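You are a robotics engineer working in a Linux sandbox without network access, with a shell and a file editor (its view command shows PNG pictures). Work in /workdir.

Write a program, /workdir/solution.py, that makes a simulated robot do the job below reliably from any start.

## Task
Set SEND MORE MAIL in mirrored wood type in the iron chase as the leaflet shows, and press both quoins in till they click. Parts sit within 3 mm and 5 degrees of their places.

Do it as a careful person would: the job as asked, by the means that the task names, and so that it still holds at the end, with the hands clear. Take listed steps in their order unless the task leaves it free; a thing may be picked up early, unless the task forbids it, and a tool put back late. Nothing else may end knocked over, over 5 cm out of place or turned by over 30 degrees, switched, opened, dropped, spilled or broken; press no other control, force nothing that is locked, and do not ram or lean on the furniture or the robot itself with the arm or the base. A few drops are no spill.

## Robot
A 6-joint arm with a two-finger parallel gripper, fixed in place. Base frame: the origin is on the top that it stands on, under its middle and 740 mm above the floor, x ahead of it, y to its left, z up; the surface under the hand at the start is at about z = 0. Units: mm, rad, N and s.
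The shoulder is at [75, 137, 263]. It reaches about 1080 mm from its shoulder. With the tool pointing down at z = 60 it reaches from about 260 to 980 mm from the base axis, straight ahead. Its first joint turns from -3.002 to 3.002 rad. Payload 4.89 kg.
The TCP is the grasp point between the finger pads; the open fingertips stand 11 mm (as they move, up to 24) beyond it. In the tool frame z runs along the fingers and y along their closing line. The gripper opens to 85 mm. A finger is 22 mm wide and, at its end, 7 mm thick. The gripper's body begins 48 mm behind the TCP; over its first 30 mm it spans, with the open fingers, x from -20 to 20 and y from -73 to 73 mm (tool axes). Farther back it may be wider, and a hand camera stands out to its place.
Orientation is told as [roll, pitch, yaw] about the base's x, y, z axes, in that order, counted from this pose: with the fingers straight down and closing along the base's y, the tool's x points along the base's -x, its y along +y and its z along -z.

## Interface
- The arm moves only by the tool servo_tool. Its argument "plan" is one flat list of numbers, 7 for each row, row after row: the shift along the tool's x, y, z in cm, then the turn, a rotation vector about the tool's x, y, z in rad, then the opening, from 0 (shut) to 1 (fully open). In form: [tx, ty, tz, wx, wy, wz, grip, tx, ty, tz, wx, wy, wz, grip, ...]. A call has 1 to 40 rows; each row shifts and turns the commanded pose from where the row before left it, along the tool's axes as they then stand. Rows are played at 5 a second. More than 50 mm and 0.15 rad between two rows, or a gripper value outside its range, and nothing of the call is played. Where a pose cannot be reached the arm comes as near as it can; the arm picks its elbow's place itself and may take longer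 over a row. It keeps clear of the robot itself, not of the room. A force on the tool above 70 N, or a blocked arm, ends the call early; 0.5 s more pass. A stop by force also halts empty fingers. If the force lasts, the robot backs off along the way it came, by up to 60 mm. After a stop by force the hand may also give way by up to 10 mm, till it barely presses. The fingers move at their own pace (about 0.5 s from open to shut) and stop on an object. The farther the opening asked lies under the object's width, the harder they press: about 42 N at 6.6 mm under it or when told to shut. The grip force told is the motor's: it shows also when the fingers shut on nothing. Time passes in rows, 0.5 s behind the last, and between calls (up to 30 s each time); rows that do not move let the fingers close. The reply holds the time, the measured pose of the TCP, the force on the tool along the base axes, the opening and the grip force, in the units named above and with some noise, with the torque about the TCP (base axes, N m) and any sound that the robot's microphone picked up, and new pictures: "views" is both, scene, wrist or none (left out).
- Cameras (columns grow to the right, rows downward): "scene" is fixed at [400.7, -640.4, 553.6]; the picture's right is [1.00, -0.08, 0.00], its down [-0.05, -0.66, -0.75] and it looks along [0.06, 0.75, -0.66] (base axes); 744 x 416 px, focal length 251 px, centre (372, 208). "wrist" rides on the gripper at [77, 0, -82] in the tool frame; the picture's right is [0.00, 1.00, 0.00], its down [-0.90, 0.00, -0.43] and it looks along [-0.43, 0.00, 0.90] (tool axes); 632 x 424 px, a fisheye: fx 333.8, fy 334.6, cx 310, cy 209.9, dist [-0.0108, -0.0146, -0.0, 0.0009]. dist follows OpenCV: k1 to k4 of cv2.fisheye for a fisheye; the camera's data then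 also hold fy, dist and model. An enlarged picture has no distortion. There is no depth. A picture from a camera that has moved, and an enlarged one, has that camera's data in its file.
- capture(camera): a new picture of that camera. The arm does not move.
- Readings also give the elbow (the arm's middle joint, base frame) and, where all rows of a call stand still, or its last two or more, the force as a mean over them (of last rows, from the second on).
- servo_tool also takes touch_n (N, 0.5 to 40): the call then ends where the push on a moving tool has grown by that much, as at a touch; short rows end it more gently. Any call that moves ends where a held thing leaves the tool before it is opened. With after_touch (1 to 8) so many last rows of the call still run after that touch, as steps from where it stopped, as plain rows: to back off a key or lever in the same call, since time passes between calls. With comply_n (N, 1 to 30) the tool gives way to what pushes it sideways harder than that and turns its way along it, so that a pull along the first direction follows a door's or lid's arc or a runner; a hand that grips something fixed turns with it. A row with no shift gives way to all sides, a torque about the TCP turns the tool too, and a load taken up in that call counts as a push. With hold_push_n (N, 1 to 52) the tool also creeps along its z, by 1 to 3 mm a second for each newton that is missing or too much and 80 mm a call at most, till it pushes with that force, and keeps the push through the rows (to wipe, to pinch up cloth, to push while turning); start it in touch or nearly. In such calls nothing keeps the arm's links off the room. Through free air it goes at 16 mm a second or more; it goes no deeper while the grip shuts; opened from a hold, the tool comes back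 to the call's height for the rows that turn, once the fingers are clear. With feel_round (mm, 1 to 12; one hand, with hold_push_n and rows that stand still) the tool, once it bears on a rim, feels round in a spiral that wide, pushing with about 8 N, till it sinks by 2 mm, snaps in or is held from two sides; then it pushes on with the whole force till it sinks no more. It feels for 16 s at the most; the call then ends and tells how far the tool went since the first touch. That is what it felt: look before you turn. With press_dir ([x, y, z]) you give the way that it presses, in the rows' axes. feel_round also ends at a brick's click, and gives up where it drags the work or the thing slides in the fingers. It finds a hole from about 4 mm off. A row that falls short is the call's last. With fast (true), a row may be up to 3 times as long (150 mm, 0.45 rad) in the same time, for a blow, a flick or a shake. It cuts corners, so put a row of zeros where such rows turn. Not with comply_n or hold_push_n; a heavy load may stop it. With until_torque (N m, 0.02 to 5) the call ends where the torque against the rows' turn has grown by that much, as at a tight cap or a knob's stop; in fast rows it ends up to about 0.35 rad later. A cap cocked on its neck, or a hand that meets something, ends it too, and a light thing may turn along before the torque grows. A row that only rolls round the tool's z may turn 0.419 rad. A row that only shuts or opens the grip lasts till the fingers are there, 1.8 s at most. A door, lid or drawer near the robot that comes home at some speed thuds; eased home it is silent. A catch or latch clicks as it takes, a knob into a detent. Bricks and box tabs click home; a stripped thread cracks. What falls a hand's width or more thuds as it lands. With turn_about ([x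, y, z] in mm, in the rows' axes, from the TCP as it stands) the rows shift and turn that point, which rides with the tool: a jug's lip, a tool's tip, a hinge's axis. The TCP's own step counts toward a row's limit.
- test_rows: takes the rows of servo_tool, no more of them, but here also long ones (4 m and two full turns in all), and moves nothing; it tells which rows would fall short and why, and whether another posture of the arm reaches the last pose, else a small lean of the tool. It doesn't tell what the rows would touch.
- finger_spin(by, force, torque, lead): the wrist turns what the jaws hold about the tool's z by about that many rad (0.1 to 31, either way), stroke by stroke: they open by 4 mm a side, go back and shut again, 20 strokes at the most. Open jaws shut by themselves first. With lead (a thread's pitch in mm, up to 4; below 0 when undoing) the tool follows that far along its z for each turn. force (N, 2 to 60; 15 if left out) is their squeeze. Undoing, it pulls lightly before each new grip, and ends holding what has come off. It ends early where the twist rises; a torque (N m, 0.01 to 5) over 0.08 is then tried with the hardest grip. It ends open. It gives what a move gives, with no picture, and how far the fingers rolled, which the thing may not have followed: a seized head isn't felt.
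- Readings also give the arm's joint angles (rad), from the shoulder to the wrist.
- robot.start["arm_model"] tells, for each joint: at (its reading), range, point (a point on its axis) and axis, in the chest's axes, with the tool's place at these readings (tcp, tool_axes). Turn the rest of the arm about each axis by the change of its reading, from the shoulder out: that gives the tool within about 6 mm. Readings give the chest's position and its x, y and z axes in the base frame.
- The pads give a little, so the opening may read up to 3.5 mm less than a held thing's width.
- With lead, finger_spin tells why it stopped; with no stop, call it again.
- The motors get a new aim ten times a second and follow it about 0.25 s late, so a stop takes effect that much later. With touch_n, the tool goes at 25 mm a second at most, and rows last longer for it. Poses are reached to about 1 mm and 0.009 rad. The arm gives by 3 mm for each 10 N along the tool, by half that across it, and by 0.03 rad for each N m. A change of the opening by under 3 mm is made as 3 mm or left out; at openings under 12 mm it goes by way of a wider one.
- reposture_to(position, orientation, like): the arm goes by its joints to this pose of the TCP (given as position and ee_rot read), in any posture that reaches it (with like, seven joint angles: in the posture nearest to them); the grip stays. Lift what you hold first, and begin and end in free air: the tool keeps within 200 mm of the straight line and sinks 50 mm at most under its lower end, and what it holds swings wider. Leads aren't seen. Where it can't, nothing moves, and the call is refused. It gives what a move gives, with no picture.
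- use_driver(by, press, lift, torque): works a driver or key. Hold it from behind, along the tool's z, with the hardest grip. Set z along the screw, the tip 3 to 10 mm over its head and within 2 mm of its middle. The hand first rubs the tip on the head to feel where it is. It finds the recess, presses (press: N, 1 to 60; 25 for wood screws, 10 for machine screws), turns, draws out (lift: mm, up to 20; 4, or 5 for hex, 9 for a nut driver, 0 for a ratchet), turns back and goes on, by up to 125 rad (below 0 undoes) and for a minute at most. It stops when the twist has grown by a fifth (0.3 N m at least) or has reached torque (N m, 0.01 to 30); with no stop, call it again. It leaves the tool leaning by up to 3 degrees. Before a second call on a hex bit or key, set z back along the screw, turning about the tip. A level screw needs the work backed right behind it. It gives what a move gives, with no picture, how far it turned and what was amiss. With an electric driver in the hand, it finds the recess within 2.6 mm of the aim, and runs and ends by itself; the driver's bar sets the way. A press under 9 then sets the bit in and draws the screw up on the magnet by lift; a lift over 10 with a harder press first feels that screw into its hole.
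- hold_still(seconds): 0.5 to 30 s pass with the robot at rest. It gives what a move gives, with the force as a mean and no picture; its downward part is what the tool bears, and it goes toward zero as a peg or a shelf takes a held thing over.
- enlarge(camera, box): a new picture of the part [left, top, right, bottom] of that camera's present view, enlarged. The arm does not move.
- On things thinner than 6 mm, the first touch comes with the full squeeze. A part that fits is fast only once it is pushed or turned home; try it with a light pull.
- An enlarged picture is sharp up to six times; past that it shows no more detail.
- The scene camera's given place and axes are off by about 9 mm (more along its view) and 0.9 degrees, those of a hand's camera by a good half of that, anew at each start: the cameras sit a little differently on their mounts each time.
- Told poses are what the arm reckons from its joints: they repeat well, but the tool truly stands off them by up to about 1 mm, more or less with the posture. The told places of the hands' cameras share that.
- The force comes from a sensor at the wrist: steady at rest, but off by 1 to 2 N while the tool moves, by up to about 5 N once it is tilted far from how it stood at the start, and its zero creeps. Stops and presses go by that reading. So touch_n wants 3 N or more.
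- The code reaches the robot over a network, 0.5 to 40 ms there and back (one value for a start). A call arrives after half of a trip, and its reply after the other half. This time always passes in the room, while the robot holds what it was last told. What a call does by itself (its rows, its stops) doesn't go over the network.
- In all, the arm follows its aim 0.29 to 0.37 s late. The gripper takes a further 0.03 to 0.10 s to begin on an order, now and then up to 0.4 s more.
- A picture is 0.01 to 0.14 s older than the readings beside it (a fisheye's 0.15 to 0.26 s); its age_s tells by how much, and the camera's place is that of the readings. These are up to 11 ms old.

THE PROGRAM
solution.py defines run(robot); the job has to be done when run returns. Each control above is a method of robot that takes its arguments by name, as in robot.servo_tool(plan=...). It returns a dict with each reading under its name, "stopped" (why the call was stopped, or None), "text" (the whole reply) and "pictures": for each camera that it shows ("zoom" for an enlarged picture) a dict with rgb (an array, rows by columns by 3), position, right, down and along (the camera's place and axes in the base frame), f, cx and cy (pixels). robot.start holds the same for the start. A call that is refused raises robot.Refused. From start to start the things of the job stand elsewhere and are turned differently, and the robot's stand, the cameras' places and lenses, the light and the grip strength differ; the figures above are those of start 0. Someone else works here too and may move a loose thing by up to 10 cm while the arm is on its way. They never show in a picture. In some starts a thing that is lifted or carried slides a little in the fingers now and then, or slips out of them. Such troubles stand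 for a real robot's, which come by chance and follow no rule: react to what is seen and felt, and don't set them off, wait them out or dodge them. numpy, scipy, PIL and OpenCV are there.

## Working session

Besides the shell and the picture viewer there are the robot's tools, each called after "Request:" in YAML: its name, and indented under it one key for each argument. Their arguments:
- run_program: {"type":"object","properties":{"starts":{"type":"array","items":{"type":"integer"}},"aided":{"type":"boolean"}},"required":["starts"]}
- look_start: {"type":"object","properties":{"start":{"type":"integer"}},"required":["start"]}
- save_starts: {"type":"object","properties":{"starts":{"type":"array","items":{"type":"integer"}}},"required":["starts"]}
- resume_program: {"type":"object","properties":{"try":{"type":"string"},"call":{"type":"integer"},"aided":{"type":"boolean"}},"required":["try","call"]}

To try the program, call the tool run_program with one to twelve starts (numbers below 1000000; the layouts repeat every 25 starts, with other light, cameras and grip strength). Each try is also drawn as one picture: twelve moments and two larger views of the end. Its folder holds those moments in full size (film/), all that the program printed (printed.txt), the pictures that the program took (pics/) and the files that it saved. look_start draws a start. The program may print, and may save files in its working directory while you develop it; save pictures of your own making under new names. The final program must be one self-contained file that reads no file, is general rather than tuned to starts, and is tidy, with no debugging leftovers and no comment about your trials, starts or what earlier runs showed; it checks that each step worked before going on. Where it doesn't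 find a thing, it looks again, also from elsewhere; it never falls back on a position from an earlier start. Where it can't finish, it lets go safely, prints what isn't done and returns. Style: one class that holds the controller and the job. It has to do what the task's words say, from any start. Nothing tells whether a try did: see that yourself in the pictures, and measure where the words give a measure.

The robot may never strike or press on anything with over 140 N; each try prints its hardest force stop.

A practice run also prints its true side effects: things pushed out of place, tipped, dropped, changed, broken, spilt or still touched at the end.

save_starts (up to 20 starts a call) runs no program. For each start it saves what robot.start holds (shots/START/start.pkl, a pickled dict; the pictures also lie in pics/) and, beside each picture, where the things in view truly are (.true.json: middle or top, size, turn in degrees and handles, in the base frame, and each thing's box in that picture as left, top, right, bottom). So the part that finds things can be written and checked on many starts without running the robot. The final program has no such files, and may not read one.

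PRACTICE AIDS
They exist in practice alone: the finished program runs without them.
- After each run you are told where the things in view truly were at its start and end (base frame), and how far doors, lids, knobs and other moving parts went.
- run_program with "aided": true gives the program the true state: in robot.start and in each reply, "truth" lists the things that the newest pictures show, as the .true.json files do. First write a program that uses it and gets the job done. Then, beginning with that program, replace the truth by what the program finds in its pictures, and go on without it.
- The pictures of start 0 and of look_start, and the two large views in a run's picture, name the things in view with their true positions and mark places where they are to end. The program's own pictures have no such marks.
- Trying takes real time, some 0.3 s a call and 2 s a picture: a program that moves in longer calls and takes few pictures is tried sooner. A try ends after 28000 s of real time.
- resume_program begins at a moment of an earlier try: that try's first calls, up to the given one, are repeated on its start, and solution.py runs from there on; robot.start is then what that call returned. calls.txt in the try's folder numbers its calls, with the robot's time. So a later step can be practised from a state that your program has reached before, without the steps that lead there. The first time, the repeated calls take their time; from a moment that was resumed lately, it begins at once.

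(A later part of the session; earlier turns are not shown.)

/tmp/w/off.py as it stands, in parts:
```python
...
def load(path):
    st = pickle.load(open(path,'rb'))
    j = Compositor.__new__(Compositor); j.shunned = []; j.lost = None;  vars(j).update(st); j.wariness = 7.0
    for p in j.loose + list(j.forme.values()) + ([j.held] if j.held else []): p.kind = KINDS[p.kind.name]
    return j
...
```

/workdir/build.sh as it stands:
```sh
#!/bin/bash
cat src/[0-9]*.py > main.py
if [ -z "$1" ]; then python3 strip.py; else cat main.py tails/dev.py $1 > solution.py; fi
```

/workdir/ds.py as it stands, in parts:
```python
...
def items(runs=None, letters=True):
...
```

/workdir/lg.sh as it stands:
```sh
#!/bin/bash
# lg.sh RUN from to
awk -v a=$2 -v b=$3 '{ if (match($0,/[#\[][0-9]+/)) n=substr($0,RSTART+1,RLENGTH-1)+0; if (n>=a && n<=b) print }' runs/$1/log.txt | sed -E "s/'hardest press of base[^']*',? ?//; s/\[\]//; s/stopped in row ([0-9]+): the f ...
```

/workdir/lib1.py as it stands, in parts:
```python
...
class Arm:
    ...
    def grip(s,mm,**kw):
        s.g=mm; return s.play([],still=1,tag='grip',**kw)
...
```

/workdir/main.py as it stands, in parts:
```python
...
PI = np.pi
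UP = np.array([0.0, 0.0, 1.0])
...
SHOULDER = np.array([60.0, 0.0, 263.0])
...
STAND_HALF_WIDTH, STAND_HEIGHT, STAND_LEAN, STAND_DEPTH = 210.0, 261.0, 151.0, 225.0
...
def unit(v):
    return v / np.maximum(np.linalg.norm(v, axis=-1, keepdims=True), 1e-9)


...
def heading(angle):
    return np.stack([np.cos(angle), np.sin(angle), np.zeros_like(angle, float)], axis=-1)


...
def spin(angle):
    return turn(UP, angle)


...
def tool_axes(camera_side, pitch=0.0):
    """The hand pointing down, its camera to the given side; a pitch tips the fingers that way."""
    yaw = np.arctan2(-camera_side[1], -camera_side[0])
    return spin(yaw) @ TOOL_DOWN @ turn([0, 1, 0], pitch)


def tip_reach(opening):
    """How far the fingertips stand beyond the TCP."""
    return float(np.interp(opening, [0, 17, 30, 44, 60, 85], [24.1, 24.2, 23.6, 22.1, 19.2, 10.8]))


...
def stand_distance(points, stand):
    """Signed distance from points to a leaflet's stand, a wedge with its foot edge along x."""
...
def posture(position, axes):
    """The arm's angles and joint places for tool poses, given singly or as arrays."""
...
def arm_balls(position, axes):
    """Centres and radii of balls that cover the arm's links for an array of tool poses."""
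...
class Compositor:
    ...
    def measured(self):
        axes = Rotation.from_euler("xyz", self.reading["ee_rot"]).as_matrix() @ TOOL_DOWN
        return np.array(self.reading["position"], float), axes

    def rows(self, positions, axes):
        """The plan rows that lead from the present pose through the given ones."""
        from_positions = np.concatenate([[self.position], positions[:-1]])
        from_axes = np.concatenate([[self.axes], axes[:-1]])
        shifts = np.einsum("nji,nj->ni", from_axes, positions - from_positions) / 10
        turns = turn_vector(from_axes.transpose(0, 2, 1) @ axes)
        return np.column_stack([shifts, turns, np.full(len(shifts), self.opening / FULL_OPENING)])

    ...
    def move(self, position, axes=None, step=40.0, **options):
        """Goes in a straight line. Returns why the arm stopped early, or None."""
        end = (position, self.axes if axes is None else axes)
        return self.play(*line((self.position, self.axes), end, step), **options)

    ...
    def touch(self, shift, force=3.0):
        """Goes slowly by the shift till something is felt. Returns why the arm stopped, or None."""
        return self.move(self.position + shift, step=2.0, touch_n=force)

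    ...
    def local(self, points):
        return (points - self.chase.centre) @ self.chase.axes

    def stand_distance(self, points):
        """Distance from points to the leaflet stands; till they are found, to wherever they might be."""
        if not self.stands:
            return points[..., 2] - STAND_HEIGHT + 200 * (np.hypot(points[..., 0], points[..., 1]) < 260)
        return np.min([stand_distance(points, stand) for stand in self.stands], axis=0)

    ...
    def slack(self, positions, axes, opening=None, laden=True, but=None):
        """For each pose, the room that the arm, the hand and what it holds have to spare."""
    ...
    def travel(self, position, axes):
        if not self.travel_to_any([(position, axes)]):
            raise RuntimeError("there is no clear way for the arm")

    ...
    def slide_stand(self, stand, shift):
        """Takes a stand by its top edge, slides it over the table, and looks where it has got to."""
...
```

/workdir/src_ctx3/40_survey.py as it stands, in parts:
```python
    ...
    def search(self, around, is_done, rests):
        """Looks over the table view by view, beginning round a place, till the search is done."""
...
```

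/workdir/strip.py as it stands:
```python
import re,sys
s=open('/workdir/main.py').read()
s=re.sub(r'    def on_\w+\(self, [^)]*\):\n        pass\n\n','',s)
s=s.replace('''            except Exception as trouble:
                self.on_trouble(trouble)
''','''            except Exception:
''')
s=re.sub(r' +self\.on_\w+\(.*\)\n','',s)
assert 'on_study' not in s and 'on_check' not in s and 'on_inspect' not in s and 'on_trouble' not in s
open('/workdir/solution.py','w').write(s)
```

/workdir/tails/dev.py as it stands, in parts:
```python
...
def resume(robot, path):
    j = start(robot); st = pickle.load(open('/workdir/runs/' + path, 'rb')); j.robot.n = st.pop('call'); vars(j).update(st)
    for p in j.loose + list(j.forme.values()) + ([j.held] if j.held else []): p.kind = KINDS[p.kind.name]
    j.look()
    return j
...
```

Request:
resume_program:
  try: "046_start56"
  call: 715
  aided: true

```text
start 56: the program ran to its end; ended at 1470 s after 139 calls; force stops 0; side effects: none; picture: runs/047_start56/film.png
truly, at the start (base frame, mm): letter s block middle [833.0, -245.0, 12.0], turned 30.0 degrees; letter e block middle [404.0, -181.0, 12.0], turned -81.0 degrees; letter n block middle [509.0, -300.0, 12.0], turned 77.0 degrees; letter d block middle [514.0, -392.0, 12.0], turned 12.0 degrees; thin reglet strip middle [856.0, 177.0, 4.0], turned 80.0 degrees; letter m block middle [316.0, -334.0, 12.0], turned 59.0 degrees; letter o block middle [389.0, -373.0, 12.0], turned 56.0 degrees; letter r block middle [613.0, -211.0, 12.0], turned 126.0 degrees; letter e block middle [668.0, -293.0, 12.0], turned 98.0 degrees; thin reglet strip middle [962.0, -100.0, 4.0], turned -59.0 degrees; letter m block middle [554.0, -182.0,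 12.0], turned -85.0 degrees; letter a block middle [436.0, -257.0, 12.0], turned 94.0 degrees; letter i block middle [605.0, -346.0, 12.0], turned 62.0 degrees; letter l block middle [707.0, -407.0, 12.0], turned 62.0 degrees; blank spacer middle [905.0, 328.0, 8.0], turned -61.0 degrees; foot furniture strip middle [1020.0, 112.0, 8.0], turned 19.0 degrees
truly, at the end (base frame, mm): side furniture strip middle [637.0, -109.0, 14.0], turned -135.0 degrees; letter s block middle [678.0, 4.0, 18.0], turned 45.0 degrees; letter e block middle [660.0, -14.0, 18.0], turned 45.0 degrees; letter n block middle [640.0, -34.0, 18.0], turned 45.0 degrees; letter d block middle [618.0, -56.0, 18.0], turned 45.0 degrees; thin reglet strip middle [665.0, -44.0, 14.0], turned -135.0 degrees; letter m block middle [711.0, -34.0, 18.0], turned 45.0 degrees; letter o block middle [688.0, -57.0, 18.0], turned 45.0 degrees; letter r block middle [669.0, -76.0, 18.0], turned 45.0 degrees; letter e block middle [651.0, -94.0, 18.0], turned 45.0 degrees; thin reglet strip middle [701.0, -80.0, 14.0], turned 45.0 degrees; letter m block middle [747.0, -70.0, 18.0], turned 45.0 degrees; letter a block middle [724.0, -93.0, 18.0], turned 45.0 degrees; letter i block middle [708.0, -108.0, 18.0], turned 45.0 degrees; letter l block middle [696.0, -121.0, 18.0], turned 45.0 degrees; blank spacer middle [683.0, -133.0, 14.0], turned -135.0 degrees
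opening 26.8 0.1 [  99.4 -190.9   83.1]
716 the arm was stopped on its way: a link of the arm has no room
745 the arm was stopped on its way: stopped in row 30: the held thing left
The forme is set, and both quoins have clicked home.
16 checked; off: 
leans 0 drags 0
```

```bash
cd /workdir && ./lg.sh 047_start56 700 830 190 | grep -v -E "#[0-9]+ (enlarge|capture)" | head -70; head -3 runs/047_start56/log.txt | cut -c1-400
```

```text
[715] FILL 18 quoin
 #716 t1240 rows15 [49.5 -263.6 350.7] F [1.2, 1.6, -1.3] op 85.2 0.1 ['out of reach, approached as far as the arm can: row 10 (row 10: joint 3 at its end (1 is at the shoulder); sho']
[716] TROUBLE the arm was stopped on its way: a link of the arm has no room
 #717 t1241 rows3 [49.7 -263.3 350.6] F [1.5, 1.4, -1.4] op 85.2 0.1 
[717] FILL 18 quoin
 #718 t1245 rows16 [-86.7 -105.3 87.3] F [1.4, 1.1, -0.3] op 85.2 0.1 
[719] INSPECT quoin off [3.2 9.2 0. ] yaw -0.9 q 0.18
 #720 t1248 rows13 [-69.5 -23.2 342.7] F [1.2, 0.3, -0.2] op 85.2 0.1 
 #730 t1254 rows19 [76.4 -217.7 127.4] F [1.2, 0.8, -0.3] op 85.2 0.0 
 #732 t1258 rows12 [127.9 -158.2 126.4] F [0.5, 0.5, 0.4] op 85.2 0.1 
 #734 t1265 rows35 [142.5 -190.6 135.7] F [0.5, 1.4, 0.2] op 85.2 0.0 
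 #736 t1269 rows16 [181.1 -182.1 124.2] F [0.0, 0.2, 1.1] op 85.2 0.0 
[737] STUDY quoin at [130.6 -215.3 15. ] up [0. 0. -1.] yaw -46.2 q 0.91 -> quoin at [130.9 -216. 15. ] up [0. 0. -1.] yaw -46.4 q 0.91 False 
[737] note quoin at [130.9 -216. 15. ] up [0. 0. -1.] yaw -46.4 q 0.91
[737] grip quoin at [130.9 -216. 15. ] up [0. 0. -1.] yaw -46.4 q 0.91 (array([-5.7, 4.3, -44.8, -96.1]), np.float64(-0.7853981633974483), np.float64(50.0), array([-220. , -48.4, 25.2])) 0.5
 #738 t1273 rows11 [170.9 -177.9 64.9] F [0.6, 0.5, 2.4] op 50.4 0.0 
[739] note quoin at [130.3 -216.2 15. ] up [0. 0. -1.] yaw -46.4 q 0.91
 #740 t1274 rows1 [155.6 -192.1 44.6] F [0.9, 0.4, 1.6] op 50.4 0.2 
 #741 t1276 rows6 T [142.3 -205. 25.8] F [1.1, 0.7, 1.9] op 50.4 0.1 
 #742 t1278 rows1 [142.4 -205. 26. ] F [0.7, 0.5, 2.1] op 36.0 45.5 
 #743 t1279 rows2 [142.4 -205. 26. ] F [0.6, 0.3, 2.0] op 36.0 45.7 
 #744 t1280 rows3 [141.9 -204.7 61.8] F [0.7, 0.0, 0.7] op 36.0 45.4 
 #745 t1286 rows30 [-220. -49. 61.3] F [3.2, 1.3, -0.8] op 25.2 0.1 ['stopped in row 30: the held thing left the tool; the commanded pose is now the measured one']
[745] TROUBLE the arm was stopped on its way: stopped in row 30: the held thing left the tool; the commanded pose is now the measured one
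 #746 t1288 rows3 [-220.1 -48.9 61. ] F [3.2, 1.6, -0.7] op 27.9 0.0 
[746] FILL 18 quoin
 #747 t1294 rows26 [-127.3 -33.3 342.8] F [0.0, 0.3, 0.8] op 84.8 0.0 
 #762 t1300 rows14 [-148.6 -104.8 108.4] F [0.8, 0.1, 1.2] op 84.8 0.0 
 #764 t1305 rows25 [-189.2 -72.5 135.6] F [0.0, 0.5, 0.6] op 84.8 0.0 
 #766 t1310 rows17 [-242.2 -79.9 132.8] F [1.4, 1.5, 0.0] op 84.8 0.1 
 #768 t1312 rows9 [-203.7 -107.1 126.5] F [0.5, 1.1, 0.1] op 84.8 0.0 
[769] STUDY quoin at [-213.1 -53. 9. ] up [0. 1. 0.] yaw 68.2 q 0.90 -> quoin at [-212.8 -52.1 9. ] up [0. 1. -0.] yaw 68.6 q 0.84 False 
[769] note quoin at [-212.8 -52.1 9. ] up [0. 1. -0.] yaw 68.6 q 0.84
[769] grip quoin at [-212.8 -52.1 9. ] up [0. 1. -0.] yaw 68.6 q 0.84 (array([-26.4, -32.8, -32.8, -40.1]), np.float64(-0.7853981633974483), np.float64(50.0), array([-210. , -35.7, 25.6])) 0
 #770 t1319 rows19 [-159.5 -72.6 64.4] F [0.3, 0.5, 0.9] op 50.1 0.0 
[771] note quoin at [-213. -51.7 9. ] up [0. 1. -0.] yaw 68.3 q 0.85
 #772 t1320 rows1 [-177.7 -65.2 44.7] F [0.8, -0.2, 2.3] op 50.1 0.0 
 #773 t1322 rows6 T [-195.3 -58.3 25.7] F [0.4, 0.2, 0.4] op 50.1 0.1 
 #774 t1323 rows1 [-195.3 -58.4 25.9] F [0.6, -0.1, 1.5] op 36.0 36.6 
 #775 t1324 rows2 [-195.3 -58.4 25.9] F [0.7, -0.5, 1.6] op 36.0 36.5 
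 #776 t1326 rows3 [-195.4 -58.6 62. ] F [-0.1, 1.0, 0.9] op 36.0 36.6 
 #777 t1332 rows27 [-210.4 -35.9 61.9] F [1.3, 1.2, 0.6] op 36.0 37.1 
 #778 t1334 rows6 T [-210.5 -36.1 34.9] F [1.4, 1.1, 1.0] op 36.0 37.3 
 #779 t1335 rows6 T [-210.2 -35.9 26.6] F [1.6, 1.1, 1.9] op 36.0 36.9 ['STOP6
 #780 t1336 rows1 [-210.2 -35.9 26.5] F [1.5, 0.9, 1.4] op 50.1 0.0 
 #781 t1338 rows2 [-210.2 -35.9 26.5] F [1.5, 1.2, 2.0] op 50.1 0.0 
[781] note quoin at [-210.2 -52.8 7. ] up [-0. 0. 1.] yaw 0.1 q 0.00
 #782 t1339 rows4 [-210. 3.7 65.6] F [1.1, 0.3, 0.9] op 50.1 0.0 
[782] grip quoin at [-210.2 -52.8 7. ] up [-0. 0. 1.] yaw 0.1 q 0.00 (array([-40.6, -0. , -0. , 94.3]), 0.0, np.float64(32.0), None) 0.0s
 #783 t1345 rows24 [-210.2 -52.8 95.8] F [0.2, 0.7, -0.4] op 32.0 0.0 
[784] note quoin at [-210.5 -52.7 7. ] up [-0. 0. 1.] yaw -0.8 q 0.54
 #785 t1346 rows1 [-210.8 -52.8 68. ] F [0.1, 0.7, -0.2] op 32.0 0.0 
 #786 t1347 rows6 T [-210.6 -52.9 41.1] F [0.5, 0.2, 0.6] op 32.0 0.0 
 #787 t1349 rows1 [-210.6 -52.9 41.2] F [0.9, 0.3, 0.7] op 12.0 42.1 
 #788 t1350 rows2 [-210.6 -52.9 41.2] F [0.6, -0.1, 0.4] op 12.0 41.3 
 #789 t1351 rows3 [-210.5 -52.7 77. ] F [1.3, 0.9, -1.3] op 12.0 41.0 
 #790 t1354 rows9 [-33.1 -80.2 82.7] F [0.1, 0.3, -1.5] op 12.0 40.8 
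 #791 t1354 rows1 [-33.1 -80.2 78.4] F [0.4, 0.4, -0.5] op 12.0 41.2 
 #792 t1355 rows1 [-33.1 -80.2 67.4] F [0.5, 1.1, -0.9] op 12.0 40.5 
 #793 t1358 rows8 T [-33.2 -80. 51.1] F [0.8, -0.4, -0.1] op 12.0 41.7 
 #794 t1359 rows1 [-33.2 -80. 51. ] F [1.0, -0.1, 0.7] op 16.0 0.0 
 #795 t1360 rows2 [-33.2 -80. 51. ] F [0.7, -0.1, 0.6] op 16.0 0.2 
 #796 t1361 rows2 [-33.1 -79.9 65.4] F [0.3, 0.1, -0.3] op 16.0 0.0 
 #797 t1363 rows6 [-87.8 -79.9 77.1] F [1.3, 0.3, -0.5] op 16.0 0.1 
[798] INSPECT quoin off [0.5 -0.4 0. ] yaw -1.1 q 0.82
 #799 t1366 rows11 [-58.7 -25.1 191.4] F [1.7, -0.2, -1.4] op 16.0 0.0 
[800] check 0 S [-0.4 0.6] 0.8
[800] check 1 E [-0.2 0.8] 0.83
[800] check 2 N [-0.4 0.7] 0.85
[800] check 3 D [-0.3 0.5] 0.87
   #700 capture
[715] FILL 18 quoin
   #716 t1240 rows15  [  49.5 -263.6  350.7] F [1.2, 1.6, -1.3] op 85.2 0.1 ['out of reach, approached as far as the arm can: row 10 (row 10: joint 3 at its end (1 is at the shoulder); sho']
```

```bash
cd /workdir; cat > t41.py <<'E'
import re, glob
for f in sorted(glob.glob('runs/03[0-9]_*/log.txt') + glob.glob('runs/04[0-7]_*/log.txt')):
    L = open(f).read().split('\n'); grip = None; lift = 0; out = []
    for i, l in enumerate(L):
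        if '] grip ' in l: grip = l
        m = re.search(r'#(\d+) t(\d+)', l)
        if m and 'held thing left' in l and not any('INJECT' in x for x in L[max(0,i-2):i+3]):
            prev = [x for x in L[max(0,i-4):i] if ' op ' in x][-1]
            out.append(grip.split('grip ')[1].split(' at')[0] + ('/flip' if 'None)' not in grip else '') + ' op' + ','.join(prev.split(' op ')[1].split()[:2]) + ' ' + re.search(r'rows\d+', l)[0] + ' ' + re.search(r'row \d+', l)[0])
    print(f[5:-8], len(L), out)
E
python3 t41.py
cat > /tmp/r.py <<'E'
def run(robot):
    j = resume(robot, '046_start58/state_s16.pkl'); j.searches = 0; j.wariness = 7; j.opening = 0.0; j.loose = []
    def info():
        p, a = j.measured(); c, r, w = arm_balls(p[None], a[None]); c = c[0]; po = posture(p, a)
        ds = [stand_distance(c, s) - r for s in j.stands]
        return j.local(p), 'span', po.span.round(), 'elbow', po.elbow, j.reading['elbow'], [(int(d.argmin()), d.min().round(1), ((c[d.argmin()] - s.centre) @ s.axes).round().tolist()) for d, s in zip(ds, j.stands)]
    print(*info())
    p0, a0 = j.position.copy(), j.axes.copy()
    for aside in (0, 25, -25, -50, -80, 50, 80):
        R = spin(-aside / 1000); top = SHOULDER + R @ (p0 - SHOULDER); a = R @ a0
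        j.move(top + 40 * UP, a); j.move(top, a); j.wariness = 7
        out = a @ [0, 0, 0] + unit((top - SHOULDER) * [1, 1, 0])
        hit = False
        for k in range(16):
            step = -4 * UP if j.position[2] > 46 else 2.5 * out
            if posture(j.position + step, j.axes).span > 812: break
            r = j.move(j.position + step)
            if r: hit = True; break
        print(aside, hit and re.search(r'.*leant.*|out of reach', j.reading['text'])[0][-30:], *info())
        j.move(top + 40 * UP)
E
./build.sh /tmp/r.py
```

```text
030_start3 917 []
030_start4 367 []
031_start0 4049 []
031_start1 1154 []
031_start2 1094 ['L op42.0,37.2 rows26 row 19']
031_start4 2924 ['R op42.0,40.6 rows3 row 3']
032_start5 946 []
032_start6 541 []
032_start7 1016 []
032_start8 1552 []
034_start9 344 []
038_start6 704 []
038_start9 1137 []
039_start6 999 []
039_start8 1010 ['A op42.0,40.8 rows29 row 5']
040_start0 952 ['quoin/flip op36.0,0.1 rows19 row 1', 'quoin/flip op36.0,33.7 rows29 row 28']
040_start1 1014 ['M op41.9,46.3 rows19 row 7']
040_start10 980 []
040_start11 923 []
040_start4 1028 ['E op42.0,49.9 rows19 row 5', 'N op42.0,39.8 rows10 row 6']
041_start27 1478 []
041_start30 1440 ['quoin/flip op36.0,40.1 rows27 row 15', 'quoin/flip op36.0,40.5 rows34 row 16']
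041_start36 809 []
042_start28 2151 []
042_start32 1368 ['E/flip op23.9,49.7 rows3 row 3']
042_start34 1371 []
042_start36 1029 []
043_start25 1314 []
043_start26 1002 []
043_start29 1229 ['O op42.2,31.3 rows8 row 7']
043_start31 1184 []
044_start25 2123 ['quoin op12.0,40.3 rows8 row 7']
044_start27 2180 []
044_start35 20 []
045_start25 1084 []
045_start27 1055 ['quoin op0.0,31.6 rows3 row 3']
045_start35 1310 []
046_start55 993 []
046_start56 1707 ['quoin/flip op36.0,45.4 rows24 row 7']
046_start57 1000 ['M op42.0,47.8 rows3 row 3', 'quoin/flip op36.0,47.9 rows35 row 17']
046_start58 1178 []
046_start59 1004 ['M op42.0,38.5 rows24 row 6', 'quoin/flip op36.1,46.9 rows3 row 3']
046_start60 952 []
047_start56 196 ['quoin/flip op36.0,45.4 rows30 row 30']
```

Request:
resume_program:
  try: "046_start58"
  call: 602
  aided: true

```text
start 58: the program ran to its end; ended at 1189 s after 134 calls; force stops 0; side effects: paints leaflet was pushed out of place; picture: runs/048_start58/film.png
truly, at the start (base frame, mm): side furniture strip middle [1061.0, -62.0, 8.0], turned -2.0 degrees; letter s block middle [414.0, -406.0, 12.0], turned 158.0 degrees; letter e block middle [487.0, -462.0, 12.0], turned 112.0 degrees; letter n block middle [523.0, -147.0, 12.0], turned 65.0 degrees; letter d block middle [294.0, -190.0, 12.0], turned 8.0 degrees; thin reglet strip middle [976.0, 78.0, 4.0], turned 167.0 degrees; letter m block middle [575.0, -218.0, 12.0], turned 9.0 degrees; letter o block middle [660.0, -257.0, 12.0], turned -141.0 degrees; letter r block middle [531.0, -346.0, 12.0], turned 151.0 degrees; letter e block middle [900.0, -199.0, 12.0], turned 156.0 degrees; thin reglet strip middle [895.0, -3.0, 4.0], turned 49.0 degrees; letter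 m block middle [782.0, -423.0, 12.0], turned 1.0 degrees; letter a block middle [780.0, -291.0, 12.0], turned -142.0 degrees; letter i block middle [594.0, -388.0, 12.0], turned -96.0 degrees; letter l block middle [445.0, -326.0, 12.0], turned 59.0 degrees; blank spacer middle [772.0, 211.0, 8.0], turned 77.0 degrees
truly, at the end (base frame, mm): side furniture strip middle [1061.0, -62.0, 8.0], turned -2.0 degrees; letter s block middle [678.0, 4.0, 18.0], turned 45.0 degrees; letter e block middle [660.0, -14.0, 18.0], turned 45.0 degrees; letter n block middle [640.0, -34.0, 18.0], turned 45.0 degrees; letter d block middle [618.0, -56.0, 18.0], turned 45.0 degrees; thin reglet strip middle [665.0, -45.0, 14.0], turned -135.0 degrees; letter m block middle [747.0, -71.0, 18.0], turned 45.0 degrees; letter o block middle [688.0, -57.0, 18.0], turned -135.0 degrees; letter r block middle [669.0, -77.0, 18.0], turned 45.0 degrees; letter e block middle [651.0, -95.0, 18.0], turned 45.0 degrees; thin reglet strip middle [701.0, -81.0, 14.0], turned 45.0 degrees; letter m block middle [711.0, -35.0, 18.0], turned 45.0 degrees; letter a block middle [724.0, -93.0, 18.0], turned 45.0 degrees; letter i block middle [709.0, -108.0, 18.0], turned -135.0 degrees; letter l block middle [696.0, -121.0, 18.0], turned 45.0 degrees; blank spacer middle [684.0, -134.0, 14.0], turned 45.0 degrees
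[ 268.4 -247.7   78.2] span 784.0 elbow [463.8 -82.5 366.8] [464.9, -75.0, 366.8] [(13, np.float64(39.2), [-265.0, 127.0, 359.0]), (8, np.float64(37.3), [265.0, 178.0, 323.0])]
0 False [-112.    17.5   76.9] span 446.0 elbow [ 241.7 -102.2  633.4] [244.9, -96.0, 633.1] [(32, np.float64(160.5), [-343.0, 4.0, 319.0]), (2, np.float64(125.0), [372.0, 49.0, 316.0])]
25 False [-124.4   11.9   74.7] span 445.0 elbow [ 240.  -107.3  632.8] [244.1, -101.2, 632.9] [(32, np.float64(169.2), [-353.0, -1.0, 317.0]), (2, np.float64(123.0), [372.0, 53.0, 316.0])]
-25 False [-99.4  25.7  75.1] span 445.0 elbow [245.2 -97.8 632.8] [248.0, -92.0, 633.3] [(32, np.float64(148.8), [-334.0, 12.0, 317.0]), (2, np.float64(126.9), [372.0, 46.0, 316.0])]
-50 False [-87.8  32.8  75.1] span 445.0 elbow [247.5 -93.2 632.8] [251.0, -87.1, 633.0] [(32, np.float64(139.1), [-325.0, 18.0, 317.0]), (2, np.float64(128.9), [373.0, 43.0, 316.0])]
-80 False [-73.6  42.   75. ] span 445.0 elbow [250.4 -87.6 632.7] [253.0, -80.9, 632.9] [(32, np.float64(127.0), [-315.0, 26.0, 317.0]), (2, np.float64(131.4), [373.0, 39.0, 316.0])]
50 False [-136.2    5.6   74.1] span 445.0 elbow [ 237.8 -111.8  632.5] [240.9, -106.0, 632.9] [(32, np.float64(178.4), [-362.0, -6.0, 316.0]), (2, np.float64(121.3), [372.0, 56.0, 316.0])]
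80 False [-151.1   -2.    74.2] span 445.0 elbow [ 234.3 -117.2  632.5] [238.0, -111.1, 633.2] [(32, np.float64(190.8), [-374.0, -13.0, 316.0]), (2, np.float64(119.3), [372.0, 60.0, 316.0])]
```

```bash
cd /workdir && sed -i 's/j.opening = 0.0; j.loose = \[\]/j.opening = 0.0; j.loose = []; j.position, j.axes = j.measured()/' /tmp/r.py && ./build.sh /tmp/r.py && cat > t42.py <<'E'
import re, glob, numpy as np
vec = lambda s: np.array([float(x) for x in s.split()])
tot = {}
for f in sorted(glob.glob('runs/040_*/log.txt') + glob.glob('runs/04[56]_*/log.txt')):
    L = open(f).read().split('\n'); grip = None; prev = None; row = []
    for l in L:
        if '] grip ' in l: grip = l
        m = re.search(r'#\d+ t\d+ rows(\d+) T? +\[([^\]]*)\] F .* op ([\d.]+) ([\d.]+)', l)
        if not m: continue
        p = vec(m[2])
        if prev is not None and grip and float(m[4]) > 15 and float(m[3]) > 4 and np.linalg.norm((p - prev)[:2]) > 40 and p[2] < 200:
            pts = np.linspace(prev, p, 50); over = (np.abs(pts[:, :2]) < [85, 108]).all(1).mean() * int(m[1])
            key = grip.split('grip ')[1].split(' at')[0]; key = ('letter' if len(key) == 1 else key) + ('/flip' if 'None)' not in grip else '')
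            t = tot.setdefault(key, [0, 0, 0]); t[0] += 1; t[1] += int(m[1]); t[2] += over
        prev = p
for k, t in tot.items(): print(k, 'legs', t[0], 'rows', t[1], 'over chase', round(t[2]))
E
python3 t42.py
```

```text
letter legs 330 rows 4721 over chase 2730
reglet/flip legs 35 rows 918 over chase 65
reglet legs 49 rows 652 over chase 346
spacer legs 21 rows 214 over chase 91
side strip legs 15 rows 210 over chase 104
foot strip legs 20 rows 251 over chase 68
quoin/flip legs 29 rows 546 over chase 101
quoin legs 37 rows 397 over chase 128
letter/flip legs 26 rows 373 over chase 16
foot strip/flip legs 4 rows 93 over chase 29
side strip/flip legs 2 rows 60 over chase 18
spacer/flip legs 3 rows 59 over chase 18
```

Request:
resume_program:
  try: "046_start58"
  call: 602

```text
start 58: the program ran to its end; ended at 1145 s after 89 calls; force stops 0; side effects: paints leaflet was pushed out of place; picture: runs/049_start58/film.png
truly, at the start (base frame, mm): side furniture strip middle [1061.0, -62.0, 8.0], turned -2.0 degrees; letter s block middle [414.0, -406.0, 12.0], turned 158.0 degrees; letter e block middle [487.0, -462.0, 12.0], turned 112.0 degrees; letter n block middle [523.0, -147.0, 12.0], turned 65.0 degrees; letter d block middle [294.0, -190.0, 12.0], turned 8.0 degrees; thin reglet strip middle [976.0, 78.0, 4.0], turned 167.0 degrees; letter m block middle [575.0, -218.0, 12.0], turned 9.0 degrees; letter o block middle [660.0, -257.0, 12.0], turned -141.0 degrees; letter r block middle [531.0, -346.0, 12.0], turned 151.0 degrees; letter e block middle [900.0, -199.0, 12.0], turned 156.0 degrees; thin reglet strip middle [895.0, -3.0, 4.0], turned 49.0 degrees; letter m block middle [782.0, -423.0, 12.0], turned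 1.0 degrees; letter a block middle [780.0, -291.0, 12.0], turned -142.0 degrees; letter i block middle [594.0, -388.0, 12.0], turned -96.0 degrees; letter l block middle [445.0, -326.0, 12.0], turned 59.0 degrees; blank spacer middle [772.0, 211.0, 8.0], turned 77.0 degrees
truly, at the end (base frame, mm): side furniture strip middle [1061.0, -62.0, 8.0], turned -2.0 degrees; letter s block middle [678.0, 4.0, 18.0], turned 45.0 degrees; letter e block middle [660.0, -14.0, 18.0], turned 45.0 degrees; letter n block middle [640.0, -34.0, 18.0], turned 45.0 degrees; letter d block middle [618.0, -56.0, 18.0], turned 45.0 degrees; thin reglet strip middle [665.0, -45.0, 14.0], turned -135.0 degrees; letter m block middle [747.0, -71.0, 18.0], turned 45.0 degrees; letter o block middle [688.0, -57.0, 18.0], turned -135.0 degrees; letter r block middle [669.0, -77.0, 18.0], turned 45.0 degrees; letter e block middle [651.0, -95.0, 18.0], turned 45.0 degrees; thin reglet strip middle [701.0, -81.0, 14.0], turned 45.0 degrees; letter m block middle [711.0, -35.0, 18.0], turned 45.0 degrees; letter a block middle [724.0, -93.0, 18.0], turned 45.0 degrees; letter i block middle [709.0, -108.0, 18.0], turned -135.0 degrees; letter l block middle [696.0, -121.0, 18.0], turned 45.0 degrees; blank spacer middle [684.0, -134.0, 14.0], turned 45.0 degrees
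[ 268.4 -247.7   78.2] span 784.0 elbow [463.8 -82.5 366.8] [464.9, -75.0, 366.8] [(13, np.float64(39.2), [-265.0, 127.0, 359.0]), (8, np.float64(37.3), [265.0, 178.0, 323.0])]
0 leant on something, up to 21 N [ 271.3 -249.8   48.4] span 789.0 elbow [469.2 -82.8 342.7] [470.9, -76.1, 343.1] [(13, np.float64(20.0), [-262.0, 123.0, 337.0]), (8, np.float64(27.6), [263.0, 180.0, 309.0])]
25 leant on something, up to 12 N [ 252.9 -268.    48.6] span 790.0 elbow [467.4 -93.9 339.7] [468.9, -87.2, 340.0] [(13, np.float64(24.4), [-268.0, 114.0, 334.0]), (8, np.float64(31.6), [267.0, 187.0, 307.0])]
-25 leant on something, up to 12 N [ 287.4 -231.2   47.7] span 786.0 elbow [470.  -73.3 347.6] [470.9, -66.1, 346.9] [(13, np.float64(19.0), [-257.0, 131.0, 342.0]), (8, np.float64(25.7), [261.0, 174.0, 312.0])]
-50  leant on something, up to 6 N [ 305.3 -214.5   50.6] span 786.0 elbow [471.5 -62.5 349.1] [472.1, -56.0, 349.9] [(13, np.float64(16.1), [-251.0, 140.0, 343.0]), (8, np.float64(22.6), [258.0, 168.0, 313.0])]
-80 leant on something, up to 14 N [ 326.3 -193.3   47.3] span 786.0 elbow [473.4 -50.7 347.6] [474.0, -44.1, 348.1] [(13, np.float64(11.4), [-244.0, 150.0, 342.0]), (8, np.float64(18.6), [255.0, 161.0, 312.0])]
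50  leant on something, up to 7 N [ 234.2 -285.8   46.3] span 793.0 elbow [ 465.9 -104.5  333.2] [468.0, -98.0, 332.8] [(12, np.float64(26.9), [-289.0, 131.0, 323.0]), (8, np.float64(34.9), [270.0, 194.0, 304.0])]
80 leant on something, up to 15 N [ 214.7 -310.8   47.2] span 801.0 elbow [ 465.2 -116.6  316.1] [466.9, -110.0, 315.9] [(12, np.float64(26.3), [-295.0, 121.0, 309.0]), (7, np.float64(36.6), [288.0, 176.0, 290.0])]
```

```bash
cd /workdir && ./lg.sh 049_start58 0 9999 150 | head -42; ls runs/049_start58/film
```

```text
 #782 capture
 #783 t1068 rows2 [269.1 -247.7 117.9] F [0.1, -0.5, -0.9] op 0.0 35.0 
 #784 t1068 rows1 [268.8 -247.9 78.5] F [0.2, -0.2, -1.0] op 0.0 34.3 
 #785 t1069 rows1 [269. -247.7 74.5] F [0.8, -0.2, -1.0] op 0.0 35.0 
 #786 t1070 rows1 [268.9 -247.7 70.3] F [1.1, 0.5, -0.8] op 0.0 34.7 
 #787 t1071 rows1 [269. -247.7 65.9] F [0.5, -0.6, -0.3] op 0.0 34.4 
 #788 t1072 rows1 [268.8 -247.6 62.5] F [0.6, -0.3, -1.2] op 0.0 35.1 
 #789 t1073 rows1 [268.9 -247.7 58.2] F [0.7, 0.2, -0.4] op 0.0 34.5 
 #790 t1074 rows1 [268.8 -247.5 54.2] F [1.0, 0.2, -0.5] op 0.0 34.2 
 #791 t1075 rows1 [268.7 -247.7 50. ] F [0.7, 0.1, 0.3] op 0.0 34.2 
 #792 t1075 rows1 [268.7 -247.6 46.1] F [1.3, -0.2, -0.8] op 0.0 34.5 
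 #793 t1076 rows1 [271.3 -249.8 48.4] F [0.9, 0.3, -1.0] op 0.0 34.5 ['the upper arm leant on something, up to 21 N']
 #794 t1077 rows2 [267.6 -248. 116.4] F [1.4, -0.4, -0.9] op 0.0 34.9 ['the upper arm leant on something, up to 21 N']
 #795 t1078 rows1 [249.6 -263.9 117.6] F [1.2, 0.3, -1.0] op 0.0 34.5 
 #796 t1079 rows1 [249.4 -264.1 78.1] F [1.1, 0.3, -0.9] op 0.0 34.4 
 #797 t1080 rows1 [249.4 -264. 73.9] F [0.7, -0.2, -1.0] op 0.0 34.2 
 #798 t1081 rows1 [249.3 -263.9 69.9] F [0.9, 0.2, -0.7] op 0.0 33.9 
 #799 t1082 rows1 [249.3 -264. 65.6] F [0.9, -0.5, -0.4] op 0.0 34.6 
 #800 t1082 rows1 [249.3 -263.9 62.4] F [0.5, 0.0, -0.5] op 0.0 35.3 
 #801 t1083 rows1 [249.3 -263.8 58.1] F [0.9, -0.1, -0.5] op 0.0 35.2 
 #802 t1084 rows1 [249.5 -263.9 53.8] F [1.1, -0.4, -0.7] op 0.0 34.6 
 #803 t1085 rows1 [249.3 -263.7 50.3] F [0.7, 0.1, -0.9] op 0.0 34.6 
 #804 t1086 rows1 [249.4 -264. 46.6] F [1.4, 0.0, -1.2] op 0.0 34.8 
 #805 t1087 rows1 [251.7 -265.7 46.4] F [0.8, 0.5, -0.8] op 0.0 34.5 
 #806 t1088 rows1 [252.9 -268. 48.6] F [0.4, 0.0, -0.9] op 0.0 34.9 ['the upper arm leant on something, up to 12 N']
 #807 t1089 rows2 [249. -264.4 116.1] F [1.6, 0.2, -1.5] op 0.0 34.4 ['the upper arm leant on something, up to 11 N']
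 #808 t1090 rows2 [287.5 -230.9 118.1] F [1.5, -0.3, -1.3] op 0.0 34.6 
 #809 t1091 rows1 [287.4 -231. 79. ] F [0.8, 0.0, -0.7] op 0.0 34.5 
 #810 t1092 rows1 [286.9 -231.3 74.2] F [1.0, 0.1, -0.8] op 0.0 35.0 
 #811 t1092 rows1 [287. -231.1 70.2] F [0.7, 0.6, 0.1] op 0.0 34.7 
 #812 t1093 rows1 [287.1 -231.2 66.9] F [1.6, 0.0, -0.4] op 0.0 34.3 
 #813 t1094 rows1 [287.2 -231.2 62.5] F [1.5, 0.2, -0.6] op 0.0 34.7 
 #814 t1095 rows1 [287.1 -231.1 58.5] F [0.9, 0.3, -0.5] op 0.0 34.2 
 #815 t1096 rows1 [287.1 -231.3 54.2] F [1.1, -0.3, -0.8] op 0.0 35.3 
 #816 t1097 rows1 [287.3 -231.1 50.8] F [0.6, -0.1, -0.4] op 0.0 34.6 
 #817 t1098 rows1 [287.4 -231.2 47.7] F [0.9, 0.5, -1.0] op 0.0 34.8 ['the upper arm leant on something, up to 12 N']
 #818 t1099 rows2 [287.4 -230.8 116.9] F [0.4, 0.0, -1.0] op 0.0 34.5 ['the upper arm leant on something, up to 12 N']
 #819 t1100 rows1 [304.9 -213.6 117.6] F [0.6, 0.0, -1.2] op 0.0 34.8 
 #820 t1100 rows1 [304.9 -214.4 77.6] F [1.2, 0.2, -0.5] op 0.0 34.3 
 #821 t1101 rows1 [304.9 -214.3 73.9] F [1.1, 0.2, -0.4] op 0.0 34.9 
 #822 t1102 rows1 [304.8 -214.3 69.5] F [1.1, 0.0, -0.7] op 0.0 33.9 
 #823 t1103 rows1 [305. -214.2 65. ] F [1.1, 0.2, -0.8] op 0.0 34.4 
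00_1037s.png
01_1037s.png
02_1037s.png
03_1092s.png
04_1092s.png
05_1092s.png
06_1092s.png
07_1092s.png
08_1092s.png
09_1145s.png
10_1145s.png
11_1145s.png
```

View /workdir/runs/049_start58/film.png

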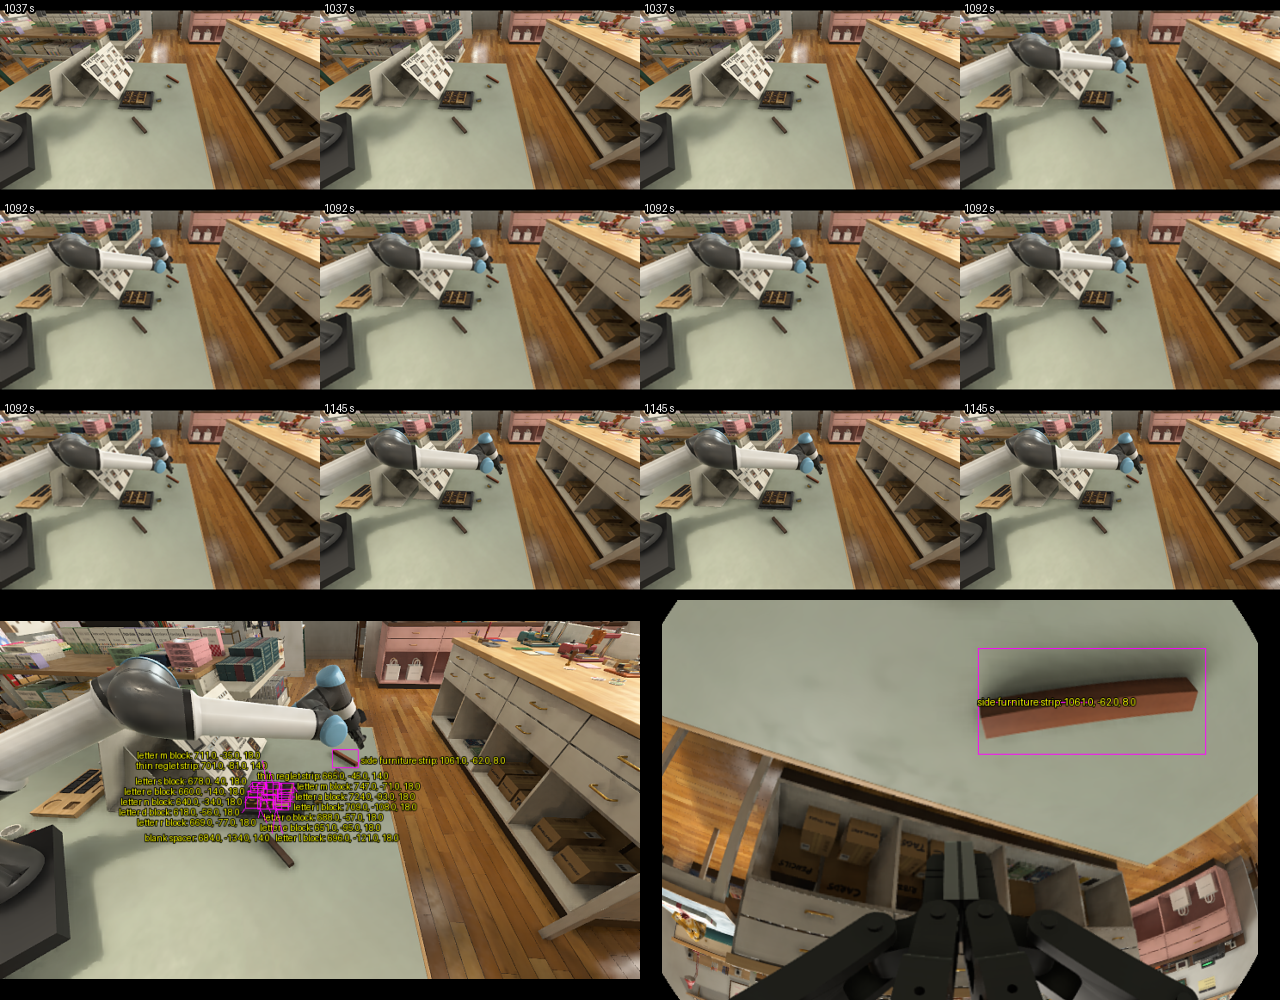

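```bash
cd /workdir && cat > /tmp/r.py <<'E'
def run(robot):
    j = resume(robot, '046_start58/state_s16.pkl'); j.searches = 0; j.wariness = 7; j.opening = 0.0; j.loose = []; j.position, j.axes = j.measured()
    def info():
        p, a = j.measured(); c, r, w = arm_balls(p[None], a[None]); c = c[0]; po = posture(p, a)
        ds = [stand_distance(c, s) - r for s in j.stands]
        return 'elbow', j.reading['elbow'], [(int(d.argmin()), float(d.min().round(1)), ((c[d.argmin()] - s.centre) @ s.axes).round().tolist()) for d, s in zip(ds, j.stands)]
    p0, a0 = j.position.copy(), j.axes.copy()
    def probe(asides):
        j.opening = 0.0
        for aside in asides:
            R = spin(-aside / 1000); top = SHOULDER + R @ (p0 - SHOULDER); a = R @ a0; j.wariness = 7
            j.travel(top + 40 * UP, a); j.move(top - 10 * UP, a)
            out = unit((top - SHOULDER) * [1, 1, 0]); hit = False
            for k in range(24):
                step = -3 * UP if j.position[2] > 46 else 2.0 * out
                if posture(j.position + step, j.axes).span > 812: break
                if j.move(j.position + step): hit = True; break
            print(aside, hit and re.search(r'.*leant.*|out of reach', j.reading['text'])[0], *info())
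            j.move(top + 40 * UP)
        j.wariness = 7
    j.move(p0 + 60 * UP)
    for k, s in enumerate(j.stands):
        sign = -1 if k == 0 else 1
        edge = s.centre + s.axes @ [0, STAND_LEAN, STAND_HEIGHT]
        ax = [a for a in (tool_axes(s.axes[:, 1]), tool_axes(-s.axes[:, 1])) if j.slack((edge + sign * 200 * s.axes[:, 0] + 70 * UP)[None], a[None])[0] > 0][0]
        for x in (190, 205, 212, 219, 226, 240):
            j.opening = 0.0
            j.travel(edge + sign * x * s.axes[:, 0] + 55 * UP, ax)
            r = j.touch(-45 * UP, 3.0); print('stand', k, x, bool(r), round(j.measured()[0][2] - tip_reach(0), 1))
            j.move(j.position + 45 * UP)
            if not r: break
    j.slide_stand(j.stands[1], 90 * j.chase.axes[:, 0])
    probe((0, -50, -100, 40))
E
./build.sh /tmp/r.py
```

```text
(no output)
```

Request:
resume_program:
  try: "046_start58"
  call: 602

```text
start 58: the program ran to its end; ended at 1216 s after 86 calls; force stops 0; side effects: paints leaflet was pushed out of place; picture: runs/050_start58/film.png
truly, at the start (base frame, mm): side furniture strip middle [1061.0, -62.0, 8.0], turned -2.0 degrees; letter s block middle [414.0, -406.0, 12.0], turned 158.0 degrees; letter e block middle [487.0, -462.0, 12.0], turned 112.0 degrees; letter n block middle [523.0, -147.0, 12.0], turned 65.0 degrees; letter d block middle [294.0, -190.0, 12.0], turned 8.0 degrees; thin reglet strip middle [976.0, 78.0, 4.0], turned 167.0 degrees; letter m block middle [575.0, -218.0, 12.0], turned 9.0 degrees; letter o block middle [660.0, -257.0, 12.0], turned -141.0 degrees; letter r block middle [531.0, -346.0, 12.0], turned 151.0 degrees; letter e block middle [900.0, -199.0, 12.0], turned 156.0 degrees; thin reglet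 strip middle [895.0, -3.0, 4.0], turned 49.0 degrees; letter m block middle [782.0, -423.0, 12.0], turned 1.0 degrees; letter a block middle [780.0, -291.0, 12.0], turned -142.0 degrees; letter i block middle [594.0, -388.0, 12.0], turned -96.0 degrees; letter l block middle [445.0, -326.0, 12.0], turned 59.0 degrees; blank spacer middle [772.0, 211.0, 8.0], turned 77.0 degrees
truly, at the end (base frame, mm): side furniture strip middle [1061.0, -62.0, 8.0], turned -2.0 degrees; letter s block middle [678.0, 4.0, 18.0], turned 45.0 degrees; letter e block middle [660.0, -14.0, 18.0], turned 45.0 degrees; letter n block middle [640.0, -34.0, 18.0], turned 45.0 degrees; letter d block middle [618.0, -56.0, 18.0], turned 45.0 degrees; thin reglet strip middle [665.0, -45.0, 14.0], turned -135.0 degrees; letter m block middle [747.0, -71.0, 18.0], turned 45.0 degrees; letter o block middle [688.0, -57.0, 18.0], turned -135.0 degrees; letter r block middle [669.0, -77.0, 18.0], turned 45.0 degrees; letter e block middle [651.0, -95.0, 18.0], turned 45.0 degrees; thin reglet strip middle [701.0, -81.0, 14.0], turned 45.0 degrees; letter m block middle [711.0, -35.0, 18.0], turned 45.0 degrees; letter a block middle [724.0, -93.0, 18.0], turned 45.0 degrees; letter i block middle [709.0, -108.0, 18.0], turned -135.0 degrees; letter l block middle [696.0, -121.0, 18.0], turned 45.0 degrees; blank spacer middle [684.0, -134.0, 14.0], turned 45.0 degrees
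stand 0 190 True 264.8
stand 0 205 True 264.9
stand 0 212 True 264.8
stand 0 219 True 259.1
stand 0 226 False 245.9
stand 1 190 True 265.0
stand 1 205 True 265.0
stand 1 212 True 264.8
stand 1 219 True 259.0
stand 1 226 False 245.4
0 the upper arm leant on something, up to 16 N elbow [469.9, -77.1, 343.1] [(13, 21.0, [-262.0, 122.0, 338.0]), (12, 88.9, [287.0, 278.0, 332.0])]
-50 the upper arm leant on something, up to 6 N elbow [471.9, -55.9, 349.9] [(13, 17.2, [-251.0, 141.0, 344.0]), (12, 74.2, [277.0, 261.0, 338.0])]
-100 the upper arm leant on something, up to 7 N elbow [474.9, -34.8, 348.0] [(13, 10.9, [-240.0, 157.0, 342.0]), (12, 57.4, [266.0, 245.0, 337.0])]
40 the upper arm leant on something, up to 15 N elbow [469.0, -93.1, 335.0] [(13, 25.2, [-271.0, 109.0, 330.0]), (12, 99.7, [295.0, 291.0, 325.0])]
```

```bash
cd /workdir && cat > t43.py <<'E'
from off import *
st = pickle.load(open('runs/046_start58/state_s16.pkl','rb')); s = st['stands'][0]
corner = s.centre + s.axes @ [-210, 151, 265]
E = np.array([[470.9,-76.1,343.1],[468.9,-87.2,340],[470.9,-66.1,346.9],[472.1,-56,349.9],[474,-44.1,348.1],[468,-98,332.8],[466.9,-110,315.9],[469.9,-77.1,343.1],[471.9,-55.9,349.9],[474.9,-34.8,348],[469,-93.1,335]])
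P = []
for e in E:
    d = e - SHOULDER; r = np.hypot(*d[:2]); base = np.arctan2(d[1], d[0]) - np.arcsin(7 / r)
    aside = heading(base + PI / 2); along = unit(d - 7 * aside); up = np.cross(along, aside)
    P.append((corner - SHOULDER) @ np.array([along, aside, up]).T)
P = np.array(P); print(P[P[:,1].argsort()].round(1))
f = lambda x: np.hypot(P[:,1] - x[0], P[:,2]) - x[1]
x = least_squares(f, [150, 70]).x; print(x, f(x).round(1))
E
python3 t43.py
```

```text
[[402.6 151.3 -80.2]
 [399.2 160.5 -79.6]
 [394.1 172.1 -80.4]
 [394.1 172.2 -80.3]
 [390.4 182.  -76.7]
 [386.8 191.3 -72.1]
 [386.3 192.4 -72.2]
 [382.1 201.8 -68.3]
 [380.2 207.1 -63.2]
 [378.  211.7 -60.9]
 [374.1 222.4 -44.9]]
[156.9  80.8] [-0.9  1.  -0.1  1.  -1.1  1.1 -1.3 -0.4  1.  -0.4 -0. ]
```

```bash
cd /workdir && cat >> t43.py <<'E'
f = lambda x: np.linalg.norm(P - [x[0], x[1], 0], axis=1) - x[2]
x = least_squares(f, [400, 150, 70]).x; print(x, f(x).round(1))
E
python3 t43.py | tail -1; cat sim.py | head -90
```

```text
[  0.    0.  437.5] [-0.  0. -0.  0.  0.  0. -0. -0.  0.  0. -0.]
"""Offline mock of the physical steps: runs the real planning logic."""
from off import *
import copy
class Mock(Compositor):
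    class robot: Refused = KeyError
    def play(s, positions, axes, **k): s.position, s.axes = positions[-1], axes[-1]; s.reading = dict(position=s.position, opening=s.opening)
    def measured(s): return s.position, s.axes
    def look_again(s, p): return p
    def look_at_stand(s, stand):
        lens = None; ok = any(s.vantages(stand.centre + stand.axes @ [0, 30, 100], d) for d in (480, 420)); s.log.append('look' + str(ok)); return True
    def pick(s, part, grip):
        s.opening = grip.opening; s.travel(grip.position - HOVER * grip.axes[:, 2], grip.axes); s.forget(part)
        s.held = in_hand(part, grip); s.held.grip = grip; s.opening = grip.width; s.position = grip.position + LIFT * UP; return True
    def check_held(s): pass
    def lay_down(s, pos, ax):
        s.travel(pos + LIFT * UP, ax); held, s.held = s.held, None; s.log.append('shift-' + held.kind.name[:4])
        s.note(resting(held.kind, levelled(ax @ held.axes), pos + ax @ held.centre, s.table)); s.position = pos - HOVER * ax[:, 2]
    def set_part(s, slot):
        end = s.held.grip.end; s.travel(end[0] + 10 * UP, end[1]); s.held = None; s.position = end[0] + 30 * UP; s.forme[slot.number] = s.in_slot(slot)
    def drag(s, pose, shift):
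        s.opening = 0.0; s.travel(pose[0] + LIFT * UP, pose[1]); s.position = s.position + shift; s.log.append(f'drag{np.linalg.norm(shift):.0f}')
    def slide_stand(s, stand, shift):
        s.log.append(f'slide{[x is stand for x in s.stands].index(True)}:{(shift @ s.chase.axes)[0]:.0f}'); super().slide_stand(stand, shift)
    def look_for(s, kind, around): s.loose.append(s.gone); s.log.append('refind')
    def lose(s, part, reason): s.gone = part; super().lose(part, reason)
    def check_surplus(s): pass
    def fell_into_place(s, *a): return False
    def get_clear(s): pass
    def on_trouble(s, t): s.log.append('!' + str(t)[:40])
def mock(path):
    j = load(path); j.__class__ = Mock; j.log = []
    for s in j.stands: vars(s).setdefault('home', s.centre)
    return j
def fill(j, slot):
    j.log = []
    try: j.persist(j.fill, slot, times=3); return True
    except RuntimeError: return False
if __name__ == '__main__':
  if sys.argv[1] == 'full':
    for path in sys.argv[2:]:
        j = mock(f'runs/{path}/state_s00.pkl'); T = time.time(); print(path)
        for slot in SLOTS:
            if not [p for p in j.loose if p.kind is slot.kind]: print('  no', slot.kind.name); continue
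            ok = fill(j, slot)
            if not ok or any(not l.startswith('shift') for l in j.log) or len(j.log) > 2: print('  ', slot.number, slot.kind.name, ok, j.log, flush=True)
        j.log = []; j.put_stands_back(); print('  back', j.log, round(time.time() - T), 's')
  else:
    n, RMIN, RMAX = map(int, sys.argv[1].split(","))
    for path in sys.argv[2:]:
        j0 = mock(f'runs/{path}/state_s00.pkl'); rng = np.random.default_rng(5); T = time.time(); bad = drags = slides = k = 0
        while k < n:
            slot = SLOTS[rng.choice([5, 12, 4, 16, 17, 15, 14])]
            loc = np.r_[rng.uniform(-520, 520), rng.uniform(-380, 280), 0]; c = j0.in_chase(*loc); r = np.linalg.norm(c)
            if np.linalg.norm(loc) > 520 or not RMIN < r < RMAX or (loc[0] > 0) == bool(slot.kind.face) and abs(loc[0]) > 200: continue
            part = resting(slot.kind, spin(rng.uniform(0, 6.3)) @ usual_rests(slot.kind)[-1], c, j0.table)
            j = copy.copy(j0); j.stands = [copy.copy(s) for s in j0.stands]; j.shunned = []; j.forme = {}; j.spread = list(j0.spread)
            j.loose = [p for p in j0.loose if p.kind is not slot.kind and box_distance(outline_of(part), *boxes_of(p)[0]).min() > 25]
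            if j.clearance(outline_of(part)) < 15: continue
            k += 1; j.note(part); j.position, j.axes = j.in_chase(0, -60, 120), j.hand_across_lines()
            slot = [s for s in SLOTS if s.kind is slot.kind][0]
            ok = fill(j, slot); drags += any('drag' in l for l in j.log); slides += any('slide' in l for l in j.log)
            if not ok or len(j.log) > 8 or any('!' in l or 'False' in l for l in j.log): bad += not ok; print('  ', ok, slot.kind.name, loc.round(), round(r), j.log[:14], flush=True)
        print(path, 'bad', bad, 'drags', drags, 'slides', slides, 'of', n, round(time.time() - T), 's', flush=True)
```

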